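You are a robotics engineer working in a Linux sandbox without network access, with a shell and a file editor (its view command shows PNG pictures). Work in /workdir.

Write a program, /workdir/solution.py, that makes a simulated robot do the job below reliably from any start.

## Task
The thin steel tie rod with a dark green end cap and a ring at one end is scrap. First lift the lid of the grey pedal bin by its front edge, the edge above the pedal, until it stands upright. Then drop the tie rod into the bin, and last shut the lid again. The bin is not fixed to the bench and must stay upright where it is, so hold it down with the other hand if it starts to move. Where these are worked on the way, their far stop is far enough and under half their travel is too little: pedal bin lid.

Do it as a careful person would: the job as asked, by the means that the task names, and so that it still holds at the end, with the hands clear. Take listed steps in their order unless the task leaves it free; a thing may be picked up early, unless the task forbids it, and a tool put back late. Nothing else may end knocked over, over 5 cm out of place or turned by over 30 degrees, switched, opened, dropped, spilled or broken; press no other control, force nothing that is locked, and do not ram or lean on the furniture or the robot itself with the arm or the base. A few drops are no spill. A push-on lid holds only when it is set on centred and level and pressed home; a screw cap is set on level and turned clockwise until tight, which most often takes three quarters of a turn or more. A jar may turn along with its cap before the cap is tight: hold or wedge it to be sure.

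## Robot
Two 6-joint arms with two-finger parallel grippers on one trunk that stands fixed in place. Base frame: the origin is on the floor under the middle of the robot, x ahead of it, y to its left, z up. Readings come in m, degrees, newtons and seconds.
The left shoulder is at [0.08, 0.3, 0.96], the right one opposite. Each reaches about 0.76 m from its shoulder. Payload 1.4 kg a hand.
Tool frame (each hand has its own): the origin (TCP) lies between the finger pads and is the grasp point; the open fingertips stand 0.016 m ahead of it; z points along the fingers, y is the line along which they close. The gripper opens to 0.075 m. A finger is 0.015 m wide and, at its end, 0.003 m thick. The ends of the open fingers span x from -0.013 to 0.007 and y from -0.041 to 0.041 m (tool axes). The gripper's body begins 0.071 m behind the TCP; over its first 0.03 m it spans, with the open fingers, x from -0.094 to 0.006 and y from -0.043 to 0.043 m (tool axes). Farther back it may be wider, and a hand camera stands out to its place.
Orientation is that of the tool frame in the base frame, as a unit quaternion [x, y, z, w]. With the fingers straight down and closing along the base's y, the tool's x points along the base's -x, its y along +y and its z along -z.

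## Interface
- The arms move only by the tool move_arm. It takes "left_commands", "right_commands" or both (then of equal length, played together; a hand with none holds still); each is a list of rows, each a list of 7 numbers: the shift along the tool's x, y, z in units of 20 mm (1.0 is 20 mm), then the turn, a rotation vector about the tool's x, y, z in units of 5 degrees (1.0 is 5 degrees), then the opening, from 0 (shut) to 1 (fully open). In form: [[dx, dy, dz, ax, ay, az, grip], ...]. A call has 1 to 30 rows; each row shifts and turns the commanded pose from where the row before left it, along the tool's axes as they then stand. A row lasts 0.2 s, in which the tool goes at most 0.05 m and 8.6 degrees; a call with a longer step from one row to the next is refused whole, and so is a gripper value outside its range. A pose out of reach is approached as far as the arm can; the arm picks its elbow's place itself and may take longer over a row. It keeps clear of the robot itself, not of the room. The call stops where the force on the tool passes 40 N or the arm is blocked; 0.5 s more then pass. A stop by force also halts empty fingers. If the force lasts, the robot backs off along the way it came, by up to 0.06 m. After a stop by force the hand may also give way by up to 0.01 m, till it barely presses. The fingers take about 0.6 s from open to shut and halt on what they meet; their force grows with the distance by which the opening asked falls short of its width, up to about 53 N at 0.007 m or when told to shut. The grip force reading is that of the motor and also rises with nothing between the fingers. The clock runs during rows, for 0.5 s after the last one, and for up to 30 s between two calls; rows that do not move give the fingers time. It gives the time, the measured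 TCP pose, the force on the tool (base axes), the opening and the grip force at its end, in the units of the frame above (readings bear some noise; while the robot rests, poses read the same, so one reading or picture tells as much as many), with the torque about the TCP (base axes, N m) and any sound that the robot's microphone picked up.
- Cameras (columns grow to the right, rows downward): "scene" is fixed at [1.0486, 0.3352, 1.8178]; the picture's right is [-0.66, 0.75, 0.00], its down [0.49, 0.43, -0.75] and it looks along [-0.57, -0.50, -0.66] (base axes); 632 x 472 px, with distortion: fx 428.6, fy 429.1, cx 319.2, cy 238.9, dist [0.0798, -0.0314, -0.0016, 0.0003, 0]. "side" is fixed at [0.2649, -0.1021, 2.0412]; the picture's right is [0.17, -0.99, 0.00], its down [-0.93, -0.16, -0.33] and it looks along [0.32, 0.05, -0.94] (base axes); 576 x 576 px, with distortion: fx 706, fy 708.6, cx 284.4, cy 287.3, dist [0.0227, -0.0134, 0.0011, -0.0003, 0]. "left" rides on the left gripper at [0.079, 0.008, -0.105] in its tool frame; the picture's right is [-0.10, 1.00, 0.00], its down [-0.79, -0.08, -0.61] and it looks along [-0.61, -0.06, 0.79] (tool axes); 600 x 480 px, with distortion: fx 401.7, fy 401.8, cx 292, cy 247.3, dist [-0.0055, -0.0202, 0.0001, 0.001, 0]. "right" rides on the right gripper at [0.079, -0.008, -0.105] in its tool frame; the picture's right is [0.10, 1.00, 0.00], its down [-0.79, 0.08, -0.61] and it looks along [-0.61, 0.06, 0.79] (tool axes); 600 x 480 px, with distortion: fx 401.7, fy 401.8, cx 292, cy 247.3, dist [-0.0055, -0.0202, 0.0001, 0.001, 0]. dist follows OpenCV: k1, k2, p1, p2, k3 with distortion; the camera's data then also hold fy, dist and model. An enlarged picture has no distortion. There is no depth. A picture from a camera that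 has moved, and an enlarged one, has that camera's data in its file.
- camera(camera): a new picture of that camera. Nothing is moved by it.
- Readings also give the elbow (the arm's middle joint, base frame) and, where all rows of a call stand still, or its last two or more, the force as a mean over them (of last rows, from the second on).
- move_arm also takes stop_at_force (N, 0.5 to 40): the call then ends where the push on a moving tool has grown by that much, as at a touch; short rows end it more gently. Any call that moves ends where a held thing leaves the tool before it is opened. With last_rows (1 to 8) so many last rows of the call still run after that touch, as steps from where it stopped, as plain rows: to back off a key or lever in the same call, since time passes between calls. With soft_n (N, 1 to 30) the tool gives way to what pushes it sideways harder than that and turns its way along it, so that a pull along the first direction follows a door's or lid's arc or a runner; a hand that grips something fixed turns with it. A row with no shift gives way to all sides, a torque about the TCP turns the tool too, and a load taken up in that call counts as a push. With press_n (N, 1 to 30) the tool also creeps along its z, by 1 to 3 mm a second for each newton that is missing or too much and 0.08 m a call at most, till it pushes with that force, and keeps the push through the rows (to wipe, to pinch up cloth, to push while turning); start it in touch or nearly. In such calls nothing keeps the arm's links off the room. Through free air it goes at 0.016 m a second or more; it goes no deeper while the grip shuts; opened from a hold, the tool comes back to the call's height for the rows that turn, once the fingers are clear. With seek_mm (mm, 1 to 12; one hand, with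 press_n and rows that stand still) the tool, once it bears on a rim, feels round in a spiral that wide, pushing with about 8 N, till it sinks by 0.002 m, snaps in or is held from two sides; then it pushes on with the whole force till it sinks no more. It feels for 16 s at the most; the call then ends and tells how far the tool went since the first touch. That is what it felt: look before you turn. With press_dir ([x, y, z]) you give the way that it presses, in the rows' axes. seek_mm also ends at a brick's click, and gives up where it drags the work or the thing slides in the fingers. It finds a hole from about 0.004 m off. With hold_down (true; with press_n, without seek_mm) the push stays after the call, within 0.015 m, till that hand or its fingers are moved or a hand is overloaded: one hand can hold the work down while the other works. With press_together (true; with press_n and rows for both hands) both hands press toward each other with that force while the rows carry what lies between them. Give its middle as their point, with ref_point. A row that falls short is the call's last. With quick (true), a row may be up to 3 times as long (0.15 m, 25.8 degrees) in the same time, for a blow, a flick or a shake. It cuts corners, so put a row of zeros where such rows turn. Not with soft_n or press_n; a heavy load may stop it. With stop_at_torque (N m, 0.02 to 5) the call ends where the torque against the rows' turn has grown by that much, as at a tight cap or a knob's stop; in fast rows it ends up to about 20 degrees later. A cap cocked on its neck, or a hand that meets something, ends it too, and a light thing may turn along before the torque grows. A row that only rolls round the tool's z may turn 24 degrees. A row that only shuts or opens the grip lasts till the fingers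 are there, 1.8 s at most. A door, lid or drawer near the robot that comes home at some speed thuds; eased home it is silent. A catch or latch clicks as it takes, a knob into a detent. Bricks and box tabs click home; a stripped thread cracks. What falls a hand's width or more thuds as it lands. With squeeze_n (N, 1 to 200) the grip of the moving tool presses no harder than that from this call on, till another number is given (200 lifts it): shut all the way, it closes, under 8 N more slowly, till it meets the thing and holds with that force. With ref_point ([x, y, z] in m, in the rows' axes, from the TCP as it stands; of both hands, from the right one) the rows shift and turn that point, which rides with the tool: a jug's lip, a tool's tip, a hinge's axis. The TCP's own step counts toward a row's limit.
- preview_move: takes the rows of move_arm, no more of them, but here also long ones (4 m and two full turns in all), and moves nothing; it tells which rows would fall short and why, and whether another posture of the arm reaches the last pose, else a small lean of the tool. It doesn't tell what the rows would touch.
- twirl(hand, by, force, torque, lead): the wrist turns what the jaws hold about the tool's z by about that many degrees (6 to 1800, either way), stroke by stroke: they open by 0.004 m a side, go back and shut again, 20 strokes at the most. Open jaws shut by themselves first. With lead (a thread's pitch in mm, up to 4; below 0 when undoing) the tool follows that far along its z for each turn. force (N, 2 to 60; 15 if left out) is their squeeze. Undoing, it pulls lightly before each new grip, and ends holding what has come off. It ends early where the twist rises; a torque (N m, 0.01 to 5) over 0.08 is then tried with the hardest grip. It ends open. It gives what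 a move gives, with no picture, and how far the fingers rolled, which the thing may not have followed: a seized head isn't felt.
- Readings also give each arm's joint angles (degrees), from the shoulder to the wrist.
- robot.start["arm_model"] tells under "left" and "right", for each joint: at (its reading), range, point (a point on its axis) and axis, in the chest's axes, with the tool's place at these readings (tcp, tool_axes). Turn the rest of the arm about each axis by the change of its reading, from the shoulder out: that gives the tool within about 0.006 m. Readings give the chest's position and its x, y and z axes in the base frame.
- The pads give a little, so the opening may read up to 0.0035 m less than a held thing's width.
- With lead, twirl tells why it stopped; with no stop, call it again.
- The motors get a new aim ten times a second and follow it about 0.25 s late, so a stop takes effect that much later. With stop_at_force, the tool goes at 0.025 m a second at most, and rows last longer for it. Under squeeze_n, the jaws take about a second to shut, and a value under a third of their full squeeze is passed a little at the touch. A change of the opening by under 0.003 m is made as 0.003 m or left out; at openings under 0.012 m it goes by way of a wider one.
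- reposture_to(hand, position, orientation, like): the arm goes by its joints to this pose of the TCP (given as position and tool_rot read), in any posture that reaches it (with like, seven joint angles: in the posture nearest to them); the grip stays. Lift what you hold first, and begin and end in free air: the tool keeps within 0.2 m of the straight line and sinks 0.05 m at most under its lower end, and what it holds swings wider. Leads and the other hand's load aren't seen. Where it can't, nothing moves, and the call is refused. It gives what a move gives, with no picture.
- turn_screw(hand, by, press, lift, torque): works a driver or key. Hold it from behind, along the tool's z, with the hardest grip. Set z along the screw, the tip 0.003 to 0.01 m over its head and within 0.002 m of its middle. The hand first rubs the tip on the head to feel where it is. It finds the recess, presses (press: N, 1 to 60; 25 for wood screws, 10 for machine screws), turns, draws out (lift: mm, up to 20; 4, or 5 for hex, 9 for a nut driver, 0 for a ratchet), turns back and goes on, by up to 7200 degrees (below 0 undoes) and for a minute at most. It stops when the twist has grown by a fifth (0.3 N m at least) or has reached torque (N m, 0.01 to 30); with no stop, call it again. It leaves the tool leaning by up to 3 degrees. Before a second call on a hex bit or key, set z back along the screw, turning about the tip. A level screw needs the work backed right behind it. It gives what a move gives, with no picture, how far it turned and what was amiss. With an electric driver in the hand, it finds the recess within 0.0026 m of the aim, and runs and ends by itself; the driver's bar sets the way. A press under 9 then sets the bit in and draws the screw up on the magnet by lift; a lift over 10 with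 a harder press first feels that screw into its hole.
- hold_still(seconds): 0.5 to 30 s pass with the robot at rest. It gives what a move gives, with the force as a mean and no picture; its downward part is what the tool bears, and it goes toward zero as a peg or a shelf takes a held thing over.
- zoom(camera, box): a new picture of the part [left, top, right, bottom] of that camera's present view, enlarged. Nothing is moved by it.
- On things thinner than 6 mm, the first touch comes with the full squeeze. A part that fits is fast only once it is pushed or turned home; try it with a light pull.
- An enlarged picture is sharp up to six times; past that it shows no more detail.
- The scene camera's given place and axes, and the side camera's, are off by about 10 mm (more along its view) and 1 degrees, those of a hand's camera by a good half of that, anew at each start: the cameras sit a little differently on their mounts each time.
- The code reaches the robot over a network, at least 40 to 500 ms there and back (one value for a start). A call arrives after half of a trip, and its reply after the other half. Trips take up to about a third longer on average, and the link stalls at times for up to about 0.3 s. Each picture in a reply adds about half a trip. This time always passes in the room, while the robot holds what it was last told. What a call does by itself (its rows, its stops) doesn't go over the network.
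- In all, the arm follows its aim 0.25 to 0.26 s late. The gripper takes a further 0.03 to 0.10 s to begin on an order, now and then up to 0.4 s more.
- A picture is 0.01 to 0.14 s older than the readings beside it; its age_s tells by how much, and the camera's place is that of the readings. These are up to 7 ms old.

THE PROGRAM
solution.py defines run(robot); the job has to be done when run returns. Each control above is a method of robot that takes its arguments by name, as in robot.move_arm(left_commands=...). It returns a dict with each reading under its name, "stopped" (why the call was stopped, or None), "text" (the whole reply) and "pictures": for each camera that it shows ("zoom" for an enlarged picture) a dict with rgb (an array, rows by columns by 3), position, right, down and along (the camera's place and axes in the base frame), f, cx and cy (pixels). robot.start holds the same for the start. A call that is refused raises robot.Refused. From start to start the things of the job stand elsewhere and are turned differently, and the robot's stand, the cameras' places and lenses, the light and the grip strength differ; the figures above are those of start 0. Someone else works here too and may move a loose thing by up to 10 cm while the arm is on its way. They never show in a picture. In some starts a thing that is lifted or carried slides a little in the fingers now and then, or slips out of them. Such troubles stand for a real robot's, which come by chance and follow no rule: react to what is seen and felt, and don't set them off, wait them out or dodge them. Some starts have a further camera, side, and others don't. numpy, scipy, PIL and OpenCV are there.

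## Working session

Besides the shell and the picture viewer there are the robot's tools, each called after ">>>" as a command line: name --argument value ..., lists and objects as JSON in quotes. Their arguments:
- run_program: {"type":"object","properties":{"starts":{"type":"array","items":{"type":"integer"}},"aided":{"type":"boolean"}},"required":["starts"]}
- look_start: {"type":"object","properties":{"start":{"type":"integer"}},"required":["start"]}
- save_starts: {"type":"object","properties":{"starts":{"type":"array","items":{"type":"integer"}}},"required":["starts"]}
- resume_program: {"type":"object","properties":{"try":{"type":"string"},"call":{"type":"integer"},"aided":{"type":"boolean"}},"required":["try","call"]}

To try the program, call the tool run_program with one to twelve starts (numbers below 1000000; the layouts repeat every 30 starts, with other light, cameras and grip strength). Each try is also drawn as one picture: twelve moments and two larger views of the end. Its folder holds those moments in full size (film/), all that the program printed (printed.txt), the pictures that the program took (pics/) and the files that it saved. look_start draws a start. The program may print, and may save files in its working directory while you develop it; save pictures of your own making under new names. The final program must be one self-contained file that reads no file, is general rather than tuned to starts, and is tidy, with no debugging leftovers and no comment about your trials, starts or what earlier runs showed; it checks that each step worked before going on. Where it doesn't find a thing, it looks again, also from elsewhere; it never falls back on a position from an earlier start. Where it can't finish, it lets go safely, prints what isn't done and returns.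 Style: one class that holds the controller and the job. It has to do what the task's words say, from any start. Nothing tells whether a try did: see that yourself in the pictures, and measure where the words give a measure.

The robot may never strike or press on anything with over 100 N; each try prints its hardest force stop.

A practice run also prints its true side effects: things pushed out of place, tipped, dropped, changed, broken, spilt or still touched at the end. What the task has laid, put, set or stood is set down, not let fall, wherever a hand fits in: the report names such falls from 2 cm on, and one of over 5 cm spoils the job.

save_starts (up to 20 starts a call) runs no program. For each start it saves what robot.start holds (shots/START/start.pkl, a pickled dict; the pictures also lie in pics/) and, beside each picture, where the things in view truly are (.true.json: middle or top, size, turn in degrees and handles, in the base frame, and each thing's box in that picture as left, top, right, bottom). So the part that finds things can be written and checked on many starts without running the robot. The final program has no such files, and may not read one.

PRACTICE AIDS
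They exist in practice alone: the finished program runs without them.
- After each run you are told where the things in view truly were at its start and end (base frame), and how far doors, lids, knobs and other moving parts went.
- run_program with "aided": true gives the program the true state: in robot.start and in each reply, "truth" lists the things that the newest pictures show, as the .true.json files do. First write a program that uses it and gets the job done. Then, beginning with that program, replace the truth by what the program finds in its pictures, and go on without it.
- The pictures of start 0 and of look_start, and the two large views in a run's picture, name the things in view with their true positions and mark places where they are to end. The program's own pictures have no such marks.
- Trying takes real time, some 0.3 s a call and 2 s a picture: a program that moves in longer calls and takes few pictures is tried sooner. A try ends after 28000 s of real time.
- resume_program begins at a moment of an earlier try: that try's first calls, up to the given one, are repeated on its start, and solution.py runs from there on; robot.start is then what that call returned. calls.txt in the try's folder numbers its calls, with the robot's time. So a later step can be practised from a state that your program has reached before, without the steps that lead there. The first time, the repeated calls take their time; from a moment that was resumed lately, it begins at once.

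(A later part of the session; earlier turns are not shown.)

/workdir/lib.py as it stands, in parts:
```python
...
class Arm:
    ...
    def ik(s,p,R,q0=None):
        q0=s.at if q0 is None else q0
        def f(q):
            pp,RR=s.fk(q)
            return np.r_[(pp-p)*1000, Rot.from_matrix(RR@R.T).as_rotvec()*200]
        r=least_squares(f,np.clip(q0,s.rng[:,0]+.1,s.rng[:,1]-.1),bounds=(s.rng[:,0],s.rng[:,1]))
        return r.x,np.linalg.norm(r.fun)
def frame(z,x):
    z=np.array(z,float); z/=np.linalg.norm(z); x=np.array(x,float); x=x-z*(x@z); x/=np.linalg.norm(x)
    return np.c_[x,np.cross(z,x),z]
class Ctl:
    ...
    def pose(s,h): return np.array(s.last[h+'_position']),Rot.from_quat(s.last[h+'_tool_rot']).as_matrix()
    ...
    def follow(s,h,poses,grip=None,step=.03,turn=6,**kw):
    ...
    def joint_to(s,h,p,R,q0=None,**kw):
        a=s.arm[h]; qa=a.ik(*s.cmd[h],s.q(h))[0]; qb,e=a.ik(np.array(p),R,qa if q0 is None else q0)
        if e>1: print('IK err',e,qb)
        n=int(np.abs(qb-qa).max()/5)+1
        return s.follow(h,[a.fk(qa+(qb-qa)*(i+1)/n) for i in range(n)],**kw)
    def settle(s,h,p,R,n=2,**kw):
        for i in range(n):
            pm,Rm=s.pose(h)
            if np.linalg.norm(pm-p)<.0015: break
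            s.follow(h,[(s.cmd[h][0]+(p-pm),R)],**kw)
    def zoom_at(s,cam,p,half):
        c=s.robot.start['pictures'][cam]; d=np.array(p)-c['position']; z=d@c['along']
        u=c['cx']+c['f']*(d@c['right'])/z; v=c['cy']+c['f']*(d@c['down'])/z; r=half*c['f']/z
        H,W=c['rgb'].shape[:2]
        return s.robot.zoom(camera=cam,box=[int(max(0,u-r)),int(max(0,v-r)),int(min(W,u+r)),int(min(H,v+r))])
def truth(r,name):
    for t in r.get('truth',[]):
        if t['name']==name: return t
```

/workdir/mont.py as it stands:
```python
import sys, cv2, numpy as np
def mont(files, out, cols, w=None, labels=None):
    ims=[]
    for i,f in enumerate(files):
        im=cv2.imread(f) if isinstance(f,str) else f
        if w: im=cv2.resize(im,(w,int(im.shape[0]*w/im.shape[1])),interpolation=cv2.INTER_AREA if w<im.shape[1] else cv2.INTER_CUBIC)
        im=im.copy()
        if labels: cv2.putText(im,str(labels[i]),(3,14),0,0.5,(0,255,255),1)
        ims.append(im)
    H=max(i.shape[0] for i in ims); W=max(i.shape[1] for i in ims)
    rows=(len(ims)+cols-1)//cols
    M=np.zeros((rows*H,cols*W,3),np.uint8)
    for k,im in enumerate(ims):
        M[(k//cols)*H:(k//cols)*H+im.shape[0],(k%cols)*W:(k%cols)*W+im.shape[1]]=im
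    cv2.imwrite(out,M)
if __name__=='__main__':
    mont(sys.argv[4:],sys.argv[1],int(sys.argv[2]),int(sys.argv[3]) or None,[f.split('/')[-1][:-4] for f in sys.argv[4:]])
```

>>> run_program --starts '[0]' --aided true

```text
start 0: the program ran to its end; ended at 34 s after 29 calls; force stops 0; side effects: none; picture: runs/003_start0/film.png
truly, at the start (base frame, m): pedal bin lid middle [0.6, -0.199, 1.113], turned to -0.0 degrees (shut 0.0, open 94.0); handle tie rod middle [0.572, 0.043, 0.764], turned -90.0 degrees; pedal bin middle [0.6, -0.2, 0.922], turned -180.0 degrees; tie rod end cap middle [0.545, 0.043, 0.764], slid to 0.0002 (shut 0.0, open 0.08); pedal middle [0.6, -0.05, 0.789], turned to -0.0 degrees (shut 0.0, open 6.0); wok handle middle [0.822, 0.33, 0.811], turned -74.0 degrees
truly, at the end (base frame, m): pedal bin lid middle [0.6, -0.343, 1.225], turned to 91.5 degrees (shut 0.0, open 94.0); handle tie rod middle [0.572, 0.043, 0.764], turned -90.0 degrees; pedal bin middle [0.6, -0.2, 0.922], turned 180.0 degrees; tie rod end cap middle [0.545, 0.043, 0.764], slid to 0.0002 (shut 0.0, open 0.08); pedal middle [0.6, -0.05, 0.789], turned to -0.0 degrees (shut 0.0, open 6.0); wok handle middle [0.822, 0.33, 0.811], turned -74.0 degrees
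truly, parts that move: pedal bin lid turns from 0 (shut) to 94 (open) degrees: -0 at the start, -0 to 91.5 on the way, 91.5 at the end; tie rod end cap slides from 0 (shut) to 80 (open) mm: 0.2 at the start, 0.2 to 0.2 on the way, 0.2 at the end; pedal turns from 0 (shut) to 6 (open) degrees: -0 at the start, -0 to -0 on the way, -0 at the end
3   ] deg [-0.148   0.1929  1.0414] F [-4.4, -3.9, -0.3] w 0.0749 q [ 49.9  28.6  86.2 -24.3 153.9 -89.7]
right t 10.2 p [ 0.5148 -0.0455  1.1053] err mm [-0.9037  2.559   4.3   ] deg [ 0.015   0.1136 -0.1741] F [2.0, 2.9, 1.6] w 0.0749 q [ 48.1  28.6  95.1 -33.5 153.2 -89.9]
right t 10.9 p [ 0.5154 -0.0486  1.1002] err mm [-1.2074  2.0181  3.5   ] deg [-0.2466  0.3213 -0.2234] F [0.2, 1.0, 0.4] w 0.0749 q [ 47.7  28.6  96.2 -34.4 152.9 -89.9]
right t 12.7 p [ 0.5623 -0.0616  1.1037] err mm [-1.7 -0.6  2.7] deg [ 0.0688 -0.3559 -0.0605] F [-8.0, -6.1, -0.4] w 0.0378 q [ 42.6  33.4  88.4 -32.4 147.7 -90.4]
right t 13.5 p [ 0.5629 -0.0611  1.1005] err mm [-2.8 -0.7  2.2] deg [-0.1778 -0.0344 -0.2234] F [-4.2, -3.2, -0.2] w 0.0378 q [ 42.6  33.8  88.3 -32.4 147.7 -90.4]
right t 17.4 p [ 0.5643 -0.061   1.1048] err mm [-1.4 -0.6  6.5] deg [-1.6696  0.0465  0.0038] F [-2.1, -0.4, 0.4] w 0.0055 q [ 42.4  33.9  87.8 -32.6 147.4 -92.4]
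right t 20.1 p [ 0.5649 -0.0748  1.1746] err mm [ -0.8      2.2052 -13.8727] deg [-3.3754  2.1407 -0.9405] F [-4.4, -2.8, -4.5] w 0.0059 q [ 40.3  25.7  75.2  -3.  140.6 -68. ]
{'name': 'pedal bin', 'centre': [0.6, -0.2, 0.922], 'size': [0.25, 0.25, 0.345], 'yaw': 180.0, 'tilt': 0, 'foot_top_z': [0.75, 1.095]} 15.2
right t 23.2 p [ 0.565  -0.1341  1.2737] err mm [-0.7     1.7836 -7.4285] deg [-2.8905  1.7663 -0.6241] F [-7.2, -1.9, -7.2] w 0.0059 q [ 31.4  18.2  59.4  17.7 124.9 -46. ]
{'name': 'pedal bin', 'centre': [0.6, -0.2, 0.922], 'size': [0.25, 0.25, 0.345], 'yaw': 180.0, 'tilt': 0, 'foot_top_z': [0.75, 1.095]} 40.9
right t 26.3 p [ 0.5647 -0.233   1.3396] err mm [-1.    -1.342 -3.882] deg [-1.8423  1.0565 -0.5255] F [-6.8, -0.3, -10.6] w 0.0059 q [ 14.2  15.3  46.1  29.8 104.7 -22.6]
{'name': 'pedal bin', 'centre': [0.6, -0.2, 0.922], 'size': [0.25, 0.25, 0.345], 'yaw': 180.0, 'tilt': 0, 'foot_top_z': [0.75, 1.095]} 67.7
right t 29.2 p [ 0.5639 -0.3364  1.3559] err mm [-1.8    -0.7878 -4.1694] deg [-1.838   1.0639 -0.6294] F [-3.6, 0.6, -7.0] w 0.0055 q [-5.8 18.9 34.5 37.7 84.9  0.1]
{'name': 'pedal bin', 'centre': [0.6, -0.2, 0.922], 'size': [0.25, 0.25, 0.345], 'yaw': 180.0, 'tilt': 0, 'foot_top_z': [0.75, 1.095]} 91.5
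right t 30.9 p [ 0.5647 -0.334   1.3582] err mm [-1.      1.6122 -1.8694] deg [-0.2172  0.3269 -0.1564] F [-2.6, -0.1, -3.6] w 0.0749 q [-5.9 18.6 35.2 36.5 84.2  1.7]
{'name': 'pedal bin', 'centre': [0.6, -0.2, 0.922], 'size': [0.25, 0.25, 0.345], 'yaw': 180.0, 'tilt': 0, 'foot_top_z': [0.75, 1.095]} 91.5
```

```bash
cd /workdir; python3 mont.py pics/a.png 4 450 $(ls runs/003_start0/pics/*.png | grep -v -e 000_ -e scene)
```

```text
(no output)
```

View /workdir/pics/a.png

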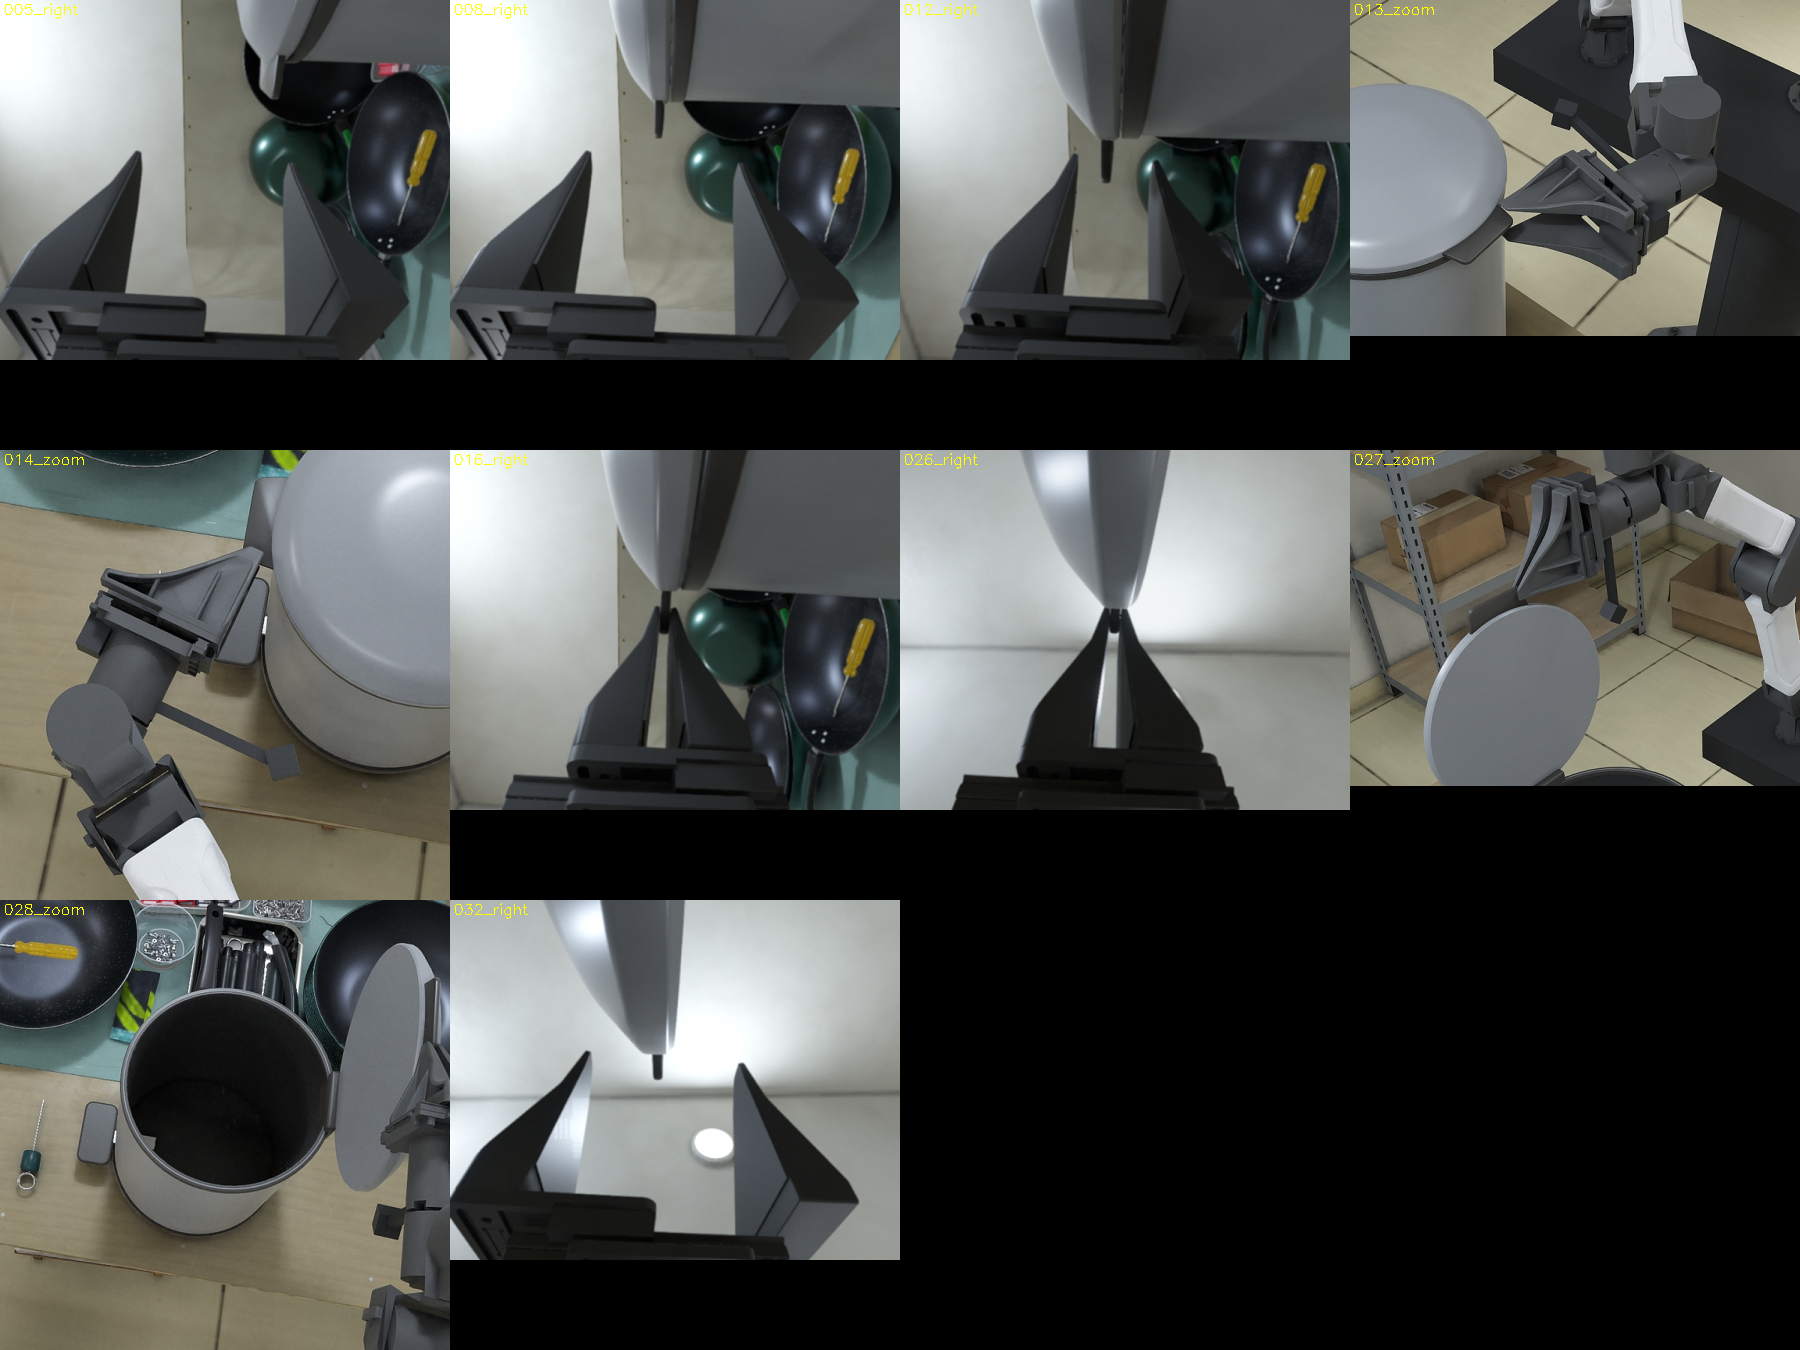

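```bash
cd /workdir; cat > t3.py <<'E'
from kin import *
st=pickle.load(open('shots/0/start.pkl','rb'))
L=Arm(st,'left')
np.set_printoptions(precision=1,suppress=True)
for cap in ([.545,.043],[.495,.093],[.62,.0]):
  for t in (15,25,35):
    t_=np.radians(t); print(cap,t,*L.ik(np.array([*cap,.77]),frame([np.sin(t_),0,-np.cos(t_)],[-1,0,0])))
for C in ([.6,-.2],[.55,-.15]):
  d=np.array([C[0]-.06,C[1]-.3,0]); d/=np.linalg.norm(d)
  for t in (0,10,20):
    t_=np.radians(t); print(C,t,*L.ik(np.array([*C,1.17])-.035*d,frame(d*np.cos(t_)-[0,0,np.sin(t_)],[0,0,-1])))
E
python3 t3.py
cat > body.py <<'E'
def run(robot):
    c=Ctl(robot)
    C=np.array(truth(robot.start,'pedal bin')['centre']); piv=np.array([C[0],C[1]-.125,1.099])
    def show():
        r=robot.camera(camera='side'); b=truth(r,'pedal bin'); print('   TRUE',b['centre'],b['yaw'],b['tilt'],truth(r,'pedal bin lid')['now'],(truth(r,'tie rod end cap') or {}).get('centre'),(truth(r,'tie rod end cap') or {}).get('now')); return r
    def hold(th,a,back=0,up=0,out=0):
        a_=np.radians(a); R0=frame([np.cos(a_),-np.sin(a_),0],[0,-1,0]); p0=np.array([C[0]-.028,C[1]+.139+out,1.101+up])-back*R0[:,2]
        Q=Rot.from_rotvec([np.radians(th),0,0]).as_matrix()
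        return piv+Q@(p0-piv),Q@R0
    c.joint_to('right',[.33,-.25,1.0],frame([1,0,-1.3],[-1,0,0]))
    c.joint_to('right',[.38,-.05,1.1],frame([1,.4,-.2],[0,-1,-1]))
    c.joint_to('right',*hold(0,15,.05)); robot.camera(camera='right')
    c.follow('right',[hold(0,15)],grip=.5,step=.01); c.settle('right',*hold(0,15)); robot.camera(camera='right')
    off=c.cmd['right'][0]-hold(0,15)[0]
    c.follow('right',[c.cmd['right']],grip=0,squeeze_n=15)
    def arc(ts):
        ps=[hold(t,15-15*min(1,t/60)) for t in ts]
        c.follow('right',[(p+off,R) for p,R in ps]); show()
    arc(np.arange(2,46,2)); arc(np.arange(46,93,2))
    c.follow('right',[c.cmd['right']],grip=1)
    r=show(); cap=np.array(truth(r,'tie rod end cap')['centre'])
    R=frame([.5,0,-.866],[-1,0,0])
    c.joint_to('left',cap+[-.03,0,.12],R); robot.camera(camera='left')
    c.follow('left',[(cap+[0,0,.05],R)],grip=.75); c.settle('left',cap+[0,0,.05],R); robot.camera(camera='left')
    c.follow('left',[(c.cmd['left'][0]-[0,0,.043],R)],step=.01); robot.camera(camera='left'); c.zoom_at('scene',cap,.1)
    c.follow('left',[c.cmd['left']],grip=0,squeeze_n=30); robot.camera(camera='left')
    c.follow('left',[(cap+[0,0.02,.12],R)]); show()
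    d=np.array([C[0]-.06,C[1]-.3,0]); d/=np.linalg.norm(d)
    c.joint_to('left',[cap[0],cap[1]+.03,1.19],frame([1,-.4,-.4],[0,0,-1])); show()
    c.joint_to('left',np.array([C[0],C[1],1.18])-.035*d,frame(d-[0,0,.15],[0,0,-1])); show(); robot.camera(camera='left'); c.zoom_at('scene',c.pose('left')[0],.2)
    r=c.follow('left',[c.cmd['left']]*3,grip=1); print([k for k in r if not k.startswith(('left','right'))], r['text'][-300:]); show(); c.zoom_at('side',[C[0],C[1],1.0],.2)
    c.joint_to('left',[cap[0]-.1,cap[1]+.2,1.1],frame([1,-.1,-.4],[0,0,-1]))
    c.follow('right',[c.cmd['right']],grip=0,squeeze_n=15)
    arc(np.arange(90,44,-2)); arc(np.arange(44,18,-2)); arc(np.arange(18,-1,-2)); print(c.last['text'][-200:])
    c.follow('right',[c.cmd['right']],grip=.6); show()
    c.follow('right',[hold(0,15,.08)]); show(); robot.camera(camera='right')
E
sed -i "s/        print(h,'t',s.last\['clock'\].*/        print(h[0],s.last['clock'],p,'e',np.round((p-p0)*1000),'F',s.last[h+'_force'],'w',s.last[h+'_grip_width'])/" lib.py
cat lib.py body.py > solution.py
```

```text
[0.545, 0.043] 15 [27.9 79.1 23.7 63.8 97.  27.1] 4.716374089371489e-13
[0.545, 0.043] 25 [ 29.5  62.3  58.8  36.8 102.   27.1] 1.7427762076697118e-13
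[0.545, 0.043] 35 [ 31.1  54.8  76.6  17.6 107.2  26.3] 2.5396919468285467e-13
[0.495, 0.093] 15 [25.5 53.9 73.7 38.8 96.4 24.7] 3.1754879869803287e-13
[0.495, 0.093] 25 [ 27.1  46.7  89.   21.7 101.1  24.9] 8.601078926887107e-14
[0.495, 0.093] 35 [ 28.8  42.  101.6   4.8 106.1  24.3] 3.0434065863513235e-13
[0.62, 0.0] 15 [28.2 85.3 13.8 55.9 96.9 26.9] 53.36952547696304
[0.62, 0.0] 25 [ 29.5  85.7  13.8  51.8 101.8  26.4] 29.847094080142828
[0.62, 0.0] 35 [ 30.9  86.4  13.8  47.3 107.   25.8] 6.830971070732896
[0.6, -0.2] 0 [42.8 50.4 33.5  6.1 90.   0. ] 5.747342040434319e-12
[0.6, -0.2] 10 [42.8 57.8 13.8 25.1 90.   0. ] 16.97372787279067
[0.6, -0.2] 20 [42.8 56.5 13.8 31.4 90.  -0. ] 41.25248859938744
[0.55, -0.15] 0 [42.5 26.7 73.  -9.7 90.   0. ] 1.394636937948203e-13
[0.55, -0.15] 10 [42.5 31.8 55.7 12.5 90.  -0. ] 4.603625661548888e-13
[0.55, -0.15] 20 [42.5 50.3 13.8 45.4 90.  -0. ] 2.7512115399261483
```

>>> run_program --starts '[0]' --aided true

```text
start 0: the program ran to its end; ended at 71 s after 48 calls; force stops 0; side effects: none; picture: runs/004_start0/film.png
truly, at the start (base frame, m): pedal bin lid middle [0.6, -0.199, 1.113], turned to -0.0 degrees (shut 0.0, open 94.0); handle tie rod middle [0.572, 0.043, 0.764], turned -90.0 degrees; pedal bin middle [0.6, -0.2, 0.922], turned -180.0 degrees; tie rod end cap middle [0.545, 0.043, 0.764], slid to 0.0002 (shut 0.0, open 0.08); pedal middle [0.6, -0.05, 0.789], turned to -0.0 degrees (shut 0.0, open 6.0); wok handle middle [0.822, 0.33, 0.811], turned -74.0 degrees
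truly, at the end (base frame, m): pedal bin lid middle [0.6, -0.199, 1.113], turned to -0.0 degrees (shut 0.0, open 94.0); handle tie rod middle [0.582, -0.206, 0.787], turned 52.0 degrees; pedal bin middle [0.6, -0.2, 0.922], turned 180.0 degrees; pedal middle [0.6, -0.05, 0.789], turned to -0.0 degrees (shut 0.0, open 6.0); tie rod end cap middle [0.567, -0.195, 0.79], slid to 0.0466 (shut 0.0, open 0.08); eye bolt middle [0.78, -0.205, 0.791], turned -90.0 degrees
truly, parts that move: pedal bin lid turns from 0 (shut) to 94 (open) degrees: -0 at the start, -0 to 91.8 on the way, -0 at the end; tie rod end cap slides from 0 (shut) to 80 (open) mm: 0.2 at the start, 0.1 to 80 on the way, 46.6 at the end; pedal turns from 0 (shut) to 6 (open) degrees: -0 at the start, -0 to -0 on the way, -0 at the end
5, 0.043, 0.764] 0.0002
l 30.4 [0.5143 0.0454 0.8875] e [-1.  2.  3.] F [-7.5, 5.4, -0.7] w 0.0749
l 31.7 [0.5442 0.0464 0.816 ] e [-1.  3.  2.] F [-7.9, 4.4, 1.3] w 0.0562
l 32.5 [0.5458 0.0432 0.8144] e [-0.  4.  2.] F [-10.0, 6.5, 0.2] w 0.0562
l 34.2 [0.5491 0.0393 0.7788] e [ 3. -0. 10.] F [0.1, -0.1, 2.6] w 0.0562
l 36.4 [0.5478 0.0401 0.7759] e [2. 1. 7.] F [-5.8, 3.5, 1.1] w 0.0269
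l 38.0 [0.5425 0.064  0.8741] e [ -3.   1. -10.] F [-7.7, 3.7, -2.8] w 0.0269
   TRUE [0.6, -0.2, 0.922] 180.0 0 91.4 [0.538, 0.061, 0.862] 0.0001
l 41.5 [0.5456 0.0704 1.1804] e [  1.  -3. -10.] F [-0.4, -0.6, -2.0] w 0.0269
   TRUE [0.6, -0.2, 0.922] 180.0 0 91.4 [0.547, 0.064, 1.173] 0.08
IK err 17.453835716755997 [42.7832 57.3726 13.7721 24.0197 89.9906  0.0003]
l 44.2 [ 0.567  -0.1595  1.1672] e [ 1.  9. -6.] F [-7.0, 5.9, -2.6] w 0.0269
   TRUE [0.6, -0.2, 0.922] 180.0 0 91.4 [0.568, -0.169, 1.162] 0.08
l 46.2 [ 0.5656 -0.1655  1.1756] e [-1.  3.  3.] F [-1.4, 1.5, -0.3] w 0.0749
['stopped', 'text', 'clock', 'chest position', 'chest axes', 'heard', 'truth', 'pictures'] ght_gripper_force: 0.1
right_joint angles: [-5.8, 25.7, 0.0, 22.4, 42.1, 84.4, 1.6]
right_elbow: [0.194, -0.3139, 1.198]
left joints allow a turn about the tool's z of: [110.0, -110.0]
chest position: [-0.0001, -0.0, 0.9601]
chest axes: [[1.0, 0.0, 0.0], [0.0, 1.0, 0.0], [0.0, 0.0, 1.0]]
heard: thud
   TRUE [0.6, -0.2, 0.922] 180.0 0 91.5 [0.565, -0.197, 0.79] 0.0465
l 51.3 [0.4465 0.2429 1.1016] e [ 1. -0.  2.] F [4.5, -0.8, 3.1] w 0.0749
r 57.0 [ 0.5774 -0.3368  1.3581] e [ 2. -1. -2.] F [-1.0, 0.7, 0.1] w 0.0055
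r 62.2 [ 0.5774 -0.1446  1.289 ] e [ 2. -2.  2.] F [4.7, 0.0, 3.4] w 0.0055
   TRUE [0.6, -0.2, 0.922] 180.0 0 45.2 None None
r 65.5 [ 0.5767 -0.0768  1.1909] e [2. 1. 3.] F [0.3, -3.0, 0.1] w 0.0059
   TRUE [0.6, -0.2, 0.922] 180.0 0 19.0 [0.567, -0.195, 0.79] 0.0466
r 68.3 [ 0.5761 -0.0576  1.1048] e [1. 3. 7.] F [-1.1, -1.8, 3.0] w 0.0055
   TRUE [0.6, -0.2, 0.922] 180.0 0 -0.0 [0.567, -0.195, 0.79] 0.0466
88, -0.1861, 1.1759]
right joints allow a turn about the tool's z of: [200.0, -20.0]
chest position: [-0.0001, -0.0, 0.9601]
chest axes: [[1.0, 0.0, 0.0], [0.0, 1.0, 0.0], [0.0, 0.0, 1.0]]
heard: thud
r 69.6 [ 0.5754 -0.0604  1.1056] e [0. 0. 8.] F [0.8, -0.3, 2.4] w 0.0456
   TRUE [0.6, -0.2, 0.922] 180.0 0 -0.0 [0.567, -0.195, 0.79] 0.0466
r 70.9 [ 0.4993 -0.0395  1.0968] e [ 5.  1. -4.] F [4.8, 3.7, 0.5] w 0.0456
   TRUE [0.6, -0.2, 0.922] 180.0 0 -0.0 [0.567, -0.195, 0.79] 0.0466
```

```bash
cd /workdir; d=$(ls -d runs/*/ | tail -1); cat $d/printed.txt | head -30 | cut -c1-200; python3 mont.py pics/a.png 4 400 $(ls $d/pics/*.png | grep -v -e 000_ -e side)
```

```text
r 2.0 [ 0.3297 -0.2514  0.9999] e [-0. -1. -0.] F [4.1, 0.2, 3.0] w 0.0749
r 6.2 [ 0.3802 -0.0503  1.1029] e [ 0. -0.  3.] F [0.1, -1.7, 2.6] w 0.0749
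r 9.1 [ 0.5205 -0.0457  1.1025] e [-3.  2.  1.] F [-6.0, -5.6, -0.3] w 0.0749
r 10.8 [ 0.5688 -0.0613  1.1041] e [-3. -0.  3.] F [-5.2, -3.9, -0.6] w 0.0378
r 11.6 [ 0.5715 -0.0606  1.1014] e [-4.  0.  4.] F [-4.3, -3.1, -1.4] w 0.0378
r 15.0 [ 0.5731 -0.0598  1.1051] e [-2.  1.  7.] F [-1.4, 0.4, 2.6] w 0.0055
r 20.0 [ 0.5734 -0.1329  1.2742] e [-2.  3. -7.] F [0.2, 2.4, 1.2] w 0.0059
   TRUE [0.6, -0.2, 0.922] 180.0 0 40.7 [0.545, 0.043, 0.764] 0.0002
r 25.5 [ 0.5725 -0.3359  1.3574] e [-3.  0. -2.] F [-4.4, -0.2, -4.5] w 0.0059
   TRUE [0.6, -0.2, 0.922] 180.0 0 91.4 [0.545, 0.043, 0.764] 0.0002
r 26.8 [ 0.5757 -0.335   1.3605] e [1. 1. 1.] F [-0.3, 0.7, -0.5] w 0.0749
   TRUE [0.6, -0.2, 0.922] 180.0 0 91.4 [0.545, 0.043, 0.764] 0.0002
l 30.4 [0.5143 0.0454 0.8875] e [-1.  2.  3.] F [-7.5, 5.4, -0.7] w 0.0749
l 31.7 [0.5442 0.0464 0.816 ] e [-1.  3.  2.] F [-7.9, 4.4, 1.3] w 0.0562
l 32.5 [0.5458 0.0432 0.8144] e [-0.  4.  2.] F [-10.0, 6.5, 0.2] w 0.0562
l 34.2 [0.5491 0.0393 0.7788] e [ 3. -0. 10.] F [0.1, -0.1, 2.6] w 0.0562
l 36.4 [0.5478 0.0401 0.7759] e [2. 1. 7.] F [-5.8, 3.5, 1.1] w 0.0269
l 38.0 [0.5425 0.064  0.8741] e [ -3.   1. -10.] F [-7.7, 3.7, -2.8] w 0.0269
   TRUE [0.6, -0.2, 0.922] 180.0 0 91.4 [0.538, 0.061, 0.862] 0.0001
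l 41.5 [0.5456 0.0704 1.1804] e [  1.  -3. -10.] F [-0.4, -0.6, -2.0] w 0.0269
   TRUE [0.6, -0.2, 0.922] 180.0 0 91.4 [0.547, 0.064, 1.173] 0.08
IK err 17.453835716755997 [42.7832 57.3726 13.7721 24.0197 89.9906  0.0003]
l 44.2 [ 0.567  -0.1595  1.1672] e [ 1.  9. -6.] F [-7.0, 5.9, -2.6] w 0.0269
   TRUE [0.6, -0.2, 0.922] 180.0 0 91.4 [0.568, -0.169, 1.162] 0.08
l 46.2 [ 0.5656 -0.1655  1.1756] e [-1.  3.  3.] F [-1.4, 1.5, -0.3] w 0.0749
['stopped', 'text', 'clock', 'chest position', 'chest axes', 'heard', 'truth', 'pictures'] ght_gripper_force: 0.1
right_joint angles: [-5.8, 25.7, 0.0, 22.4, 42.1, 84.4, 1.6]
right_elbow: [0.194, -0.3139, 1.198]
left joints allow a turn about the tool's z of: [110.0, -110.0]
chest position: [-0.0001, -0.0, 0.9601]
```

View /workdir/pics/a.png

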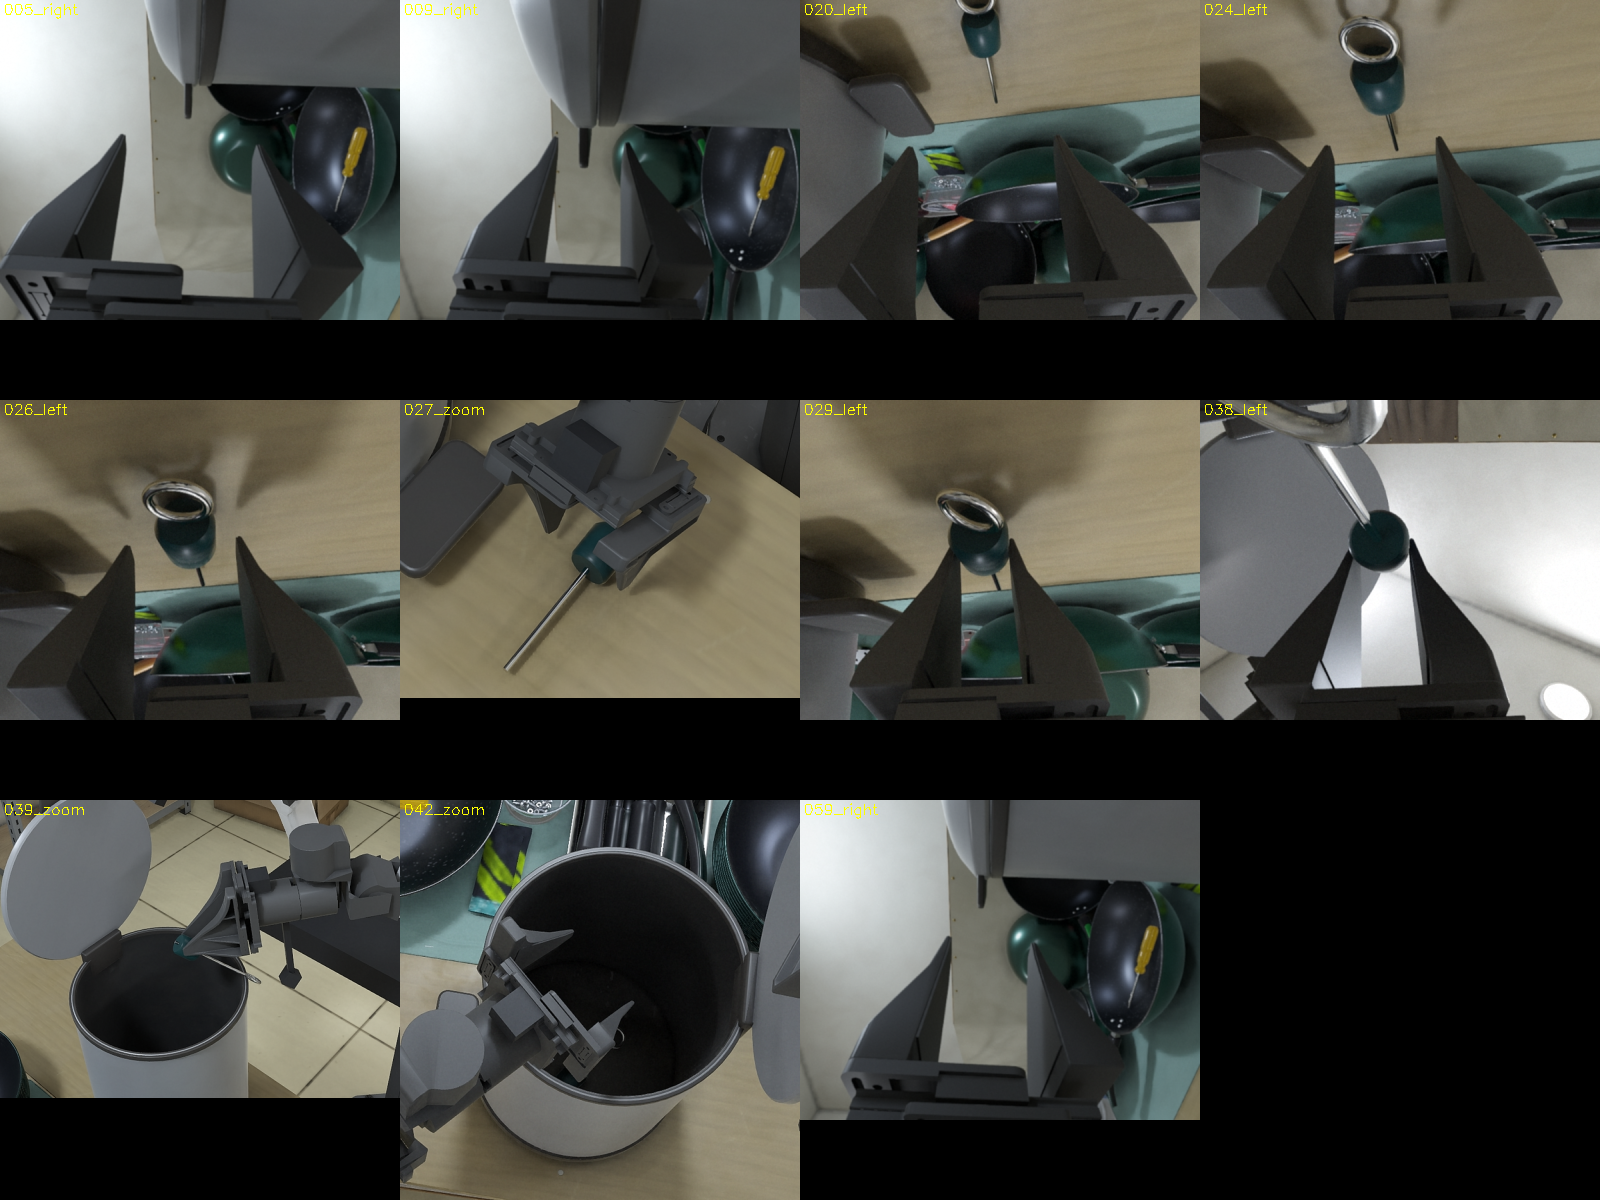

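```bash
cd /workdir; cat > t4.py <<'E'
from kin import *
np.set_printoptions(precision=3,suppress=True,linewidth=200)
for s in (0,1,2,3,5,8,13,17):
    st=pickle.load(open(f'shots/{s}/start.pkl','rb'))
    c=st['pictures']['right']; R=Rot.from_quat(st['right_tool_rot']).as_matrix()
    print(s,R.T@(c['position']-st['right_position']),R.T@c['along'],R.T@c['right'],c['f'],c['rgb'].shape,[(st['pictures'][k]['f'],st['pictures'][k]['rgb'].shape[:2]) for k in('scene','side')])
E
python3 t4.py; python3 -c "
from mont import mont
mont([f'shots/{s}/pics/000_{h}.png' for s in (1,2,3,5,8,13) for h in ('left','right')],'pics/a.png',6,280)"
```

```text
0 [ 0.079 -0.007 -0.105] [-0.608  0.061  0.792] [ 0.099  0.995 -0.   ] 401.7 (480, 600, 3) [(428.6, (472, 632)), (706.0, (576, 576))]
1 [ 0.079 -0.007 -0.105] [-0.609  0.06   0.791] [0.098 0.995 0.001] 401.7 (480, 600, 3) [(370.3, (472, 632)), (552.1, (576, 576))]
2 [ 0.08  -0.008 -0.105] [-0.611  0.059  0.789] [ 0.096  0.995 -0.   ] 401.7 (480, 600, 3) [(442.3, (472, 632)), (595.8, (576, 576))]
3 [ 0.079 -0.008 -0.106] [-0.608  0.06   0.792] [0.098 0.995 0.   ] 401.7 (480, 600, 3) [(477.1, (472, 632)), (769.6, (576, 576))]
5 [ 0.079 -0.007 -0.105] [-0.607  0.059  0.792] [0.1   0.995 0.002] 401.7 (480, 600, 3) [(625.0, (472, 632)), (749.2, (576, 576))]
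8 [ 0.08  -0.008 -0.105] [-0.61  0.06  0.79] [ 0.097  0.995 -0.   ] 401.7 (480, 600, 3) [(625.0, (472, 632)), (638.0, (576, 576))]
13 [ 0.079 -0.008 -0.105] [-0.609  0.059  0.791] [0.098 0.995 0.   ] 401.7 (480, 600, 3) [(416.3, (472, 632)), (769.6, (576, 576))]
17 [ 0.079 -0.007 -0.105] [-0.61  0.06  0.79] [ 0.097  0.995 -0.001] 401.7 (480, 600, 3) [(389.7, (472, 632)), (547.1, (576, 576))]
```

View /workdir/pics/a.png

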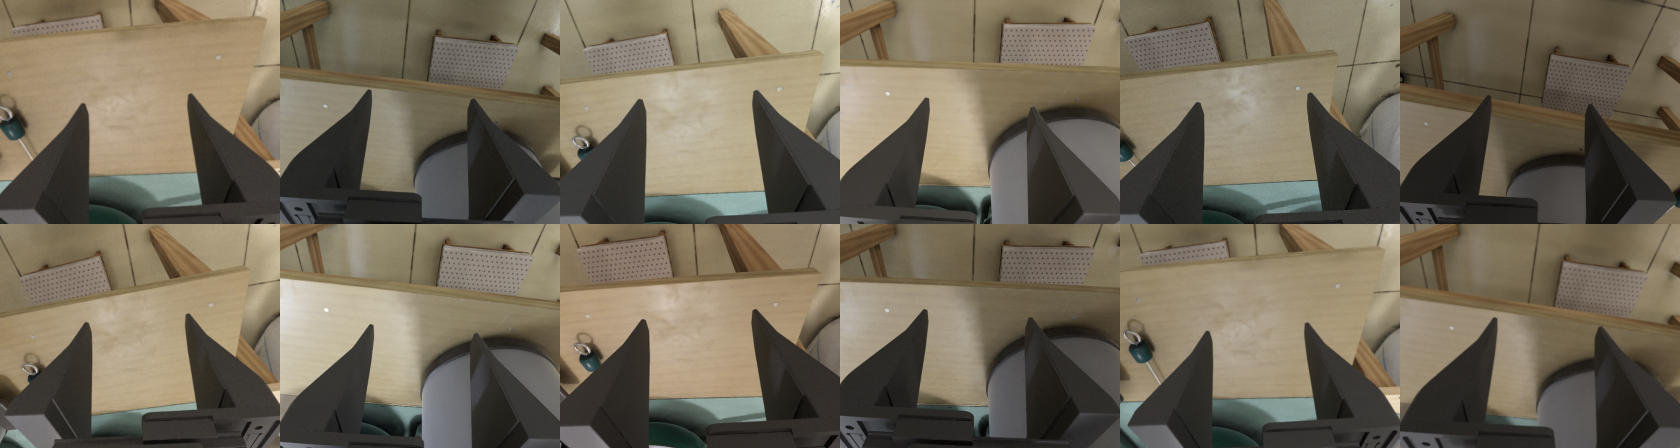

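```bash
cd /workdir; sed -i "s/        print(h\[0\],s.last/        if 0: print(h[0],s.last/" lib.py
cat > body.py <<'E'
import pickle
def run(robot):
    c=Ctl(robot); D={}
    C=np.array(truth(robot.start,'pedal bin')['centre']); piv=np.array([C[0],C[1]-.125,1.099])
    def keep(n,r):
        p=list(r['pictures'].values())[0]
        D[n]=dict(pic=p,read={k:v for k,v in c.last.items() if k not in('pictures','text','arm_model','truth')},truth=r.get('truth'))
    def fixed(n,z,half):
        for cam in('scene','side'):
            if cam in robot.start['pictures']: keep(n+'_'+cam,c.zoom_at(cam,[C[0],C[1],z],half))
    def hold(th,a,back=0,up=0,out=0):
        a_=np.radians(a); R0=frame([np.cos(a_),-np.sin(a_),0],[0,-1,0]); p0=np.array([C[0]-.028,C[1]+.139+out,1.101+up])-back*R0[:,2]
        Q=Rot.from_rotvec([np.radians(th),0,0]).as_matrix()
        return piv+Q@(p0-piv),Q@R0
    cap=np.array(truth(robot.start,'tie rod end cap')['centre'])
    fixed('shut',.95,.26)
    for cam in('scene','side'): keep('rod_'+cam,c.zoom_at(cam,cap,.13))
    c.joint_to('right',[.33,-.25,1.0],frame([1,0,-1.3],[-1,0,0]))
    c.joint_to('right',[.35,-.2,1.12],frame([1,.1,-.1],[0,-.3,-1])); keep('calib_right',robot.camera(camera='right'))
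    c.joint_to('right',*hold(0,22,.17,.06,-.13)); keep('far',robot.camera(camera='right'))
    c.joint_to('right',*hold(0,15,.09,.03,-.02)); keep('mid',robot.camera(camera='right'))
    c.follow('right',[hold(0,15,.045)]); keep('near',robot.camera(camera='right'))
    c.follow('right',[hold(0,15)],grip=.5,step=.01); c.settle('right',*hold(0,15)); keep('at',robot.camera(camera='right'))
    off=c.cmd['right'][0]-hold(0,15)[0]
    c.follow('right',[c.cmd['right']],grip=0,squeeze_n=15); keep('grip',robot.camera(camera='right'))
    def arc(ts):
        ps=[hold(t,15-15*min(1,t/60)) for t in ts]
        c.follow('right',[(p+off,R) for p,R in ps]); print(c.last['right_grip_width'],end=' ')
    arc(np.arange(2,46,2)); fixed('half',1.05,.34); keep('half',robot.camera(camera='right'))
    arc(np.arange(46,93,2)); keep('upgrip',robot.camera(camera='right'))
    c.follow('right',[c.cmd['right']],grip=1); fixed('up',1.05,.34); keep('up',robot.camera(camera='right'))
    c.follow('right',[hold(92,0,.045)]); keep('upnear',robot.camera(camera='right'))
    R=frame([.42,0,-.906],[-1,0,0])
    c.joint_to('left',cap+[-.03,0,.12],frame([.2,0,-1],[-1,0,0])); keep('rodfar',robot.camera(camera='left'))
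    c.follow('left',[(cap+[.0,0,.05],R)]); keep('rodnear',robot.camera(camera='left'))
    pickle.dump(D,open('data.pkl','wb'))
E
cat lib.py body.py > solution.py
```

```text
(no output)
```

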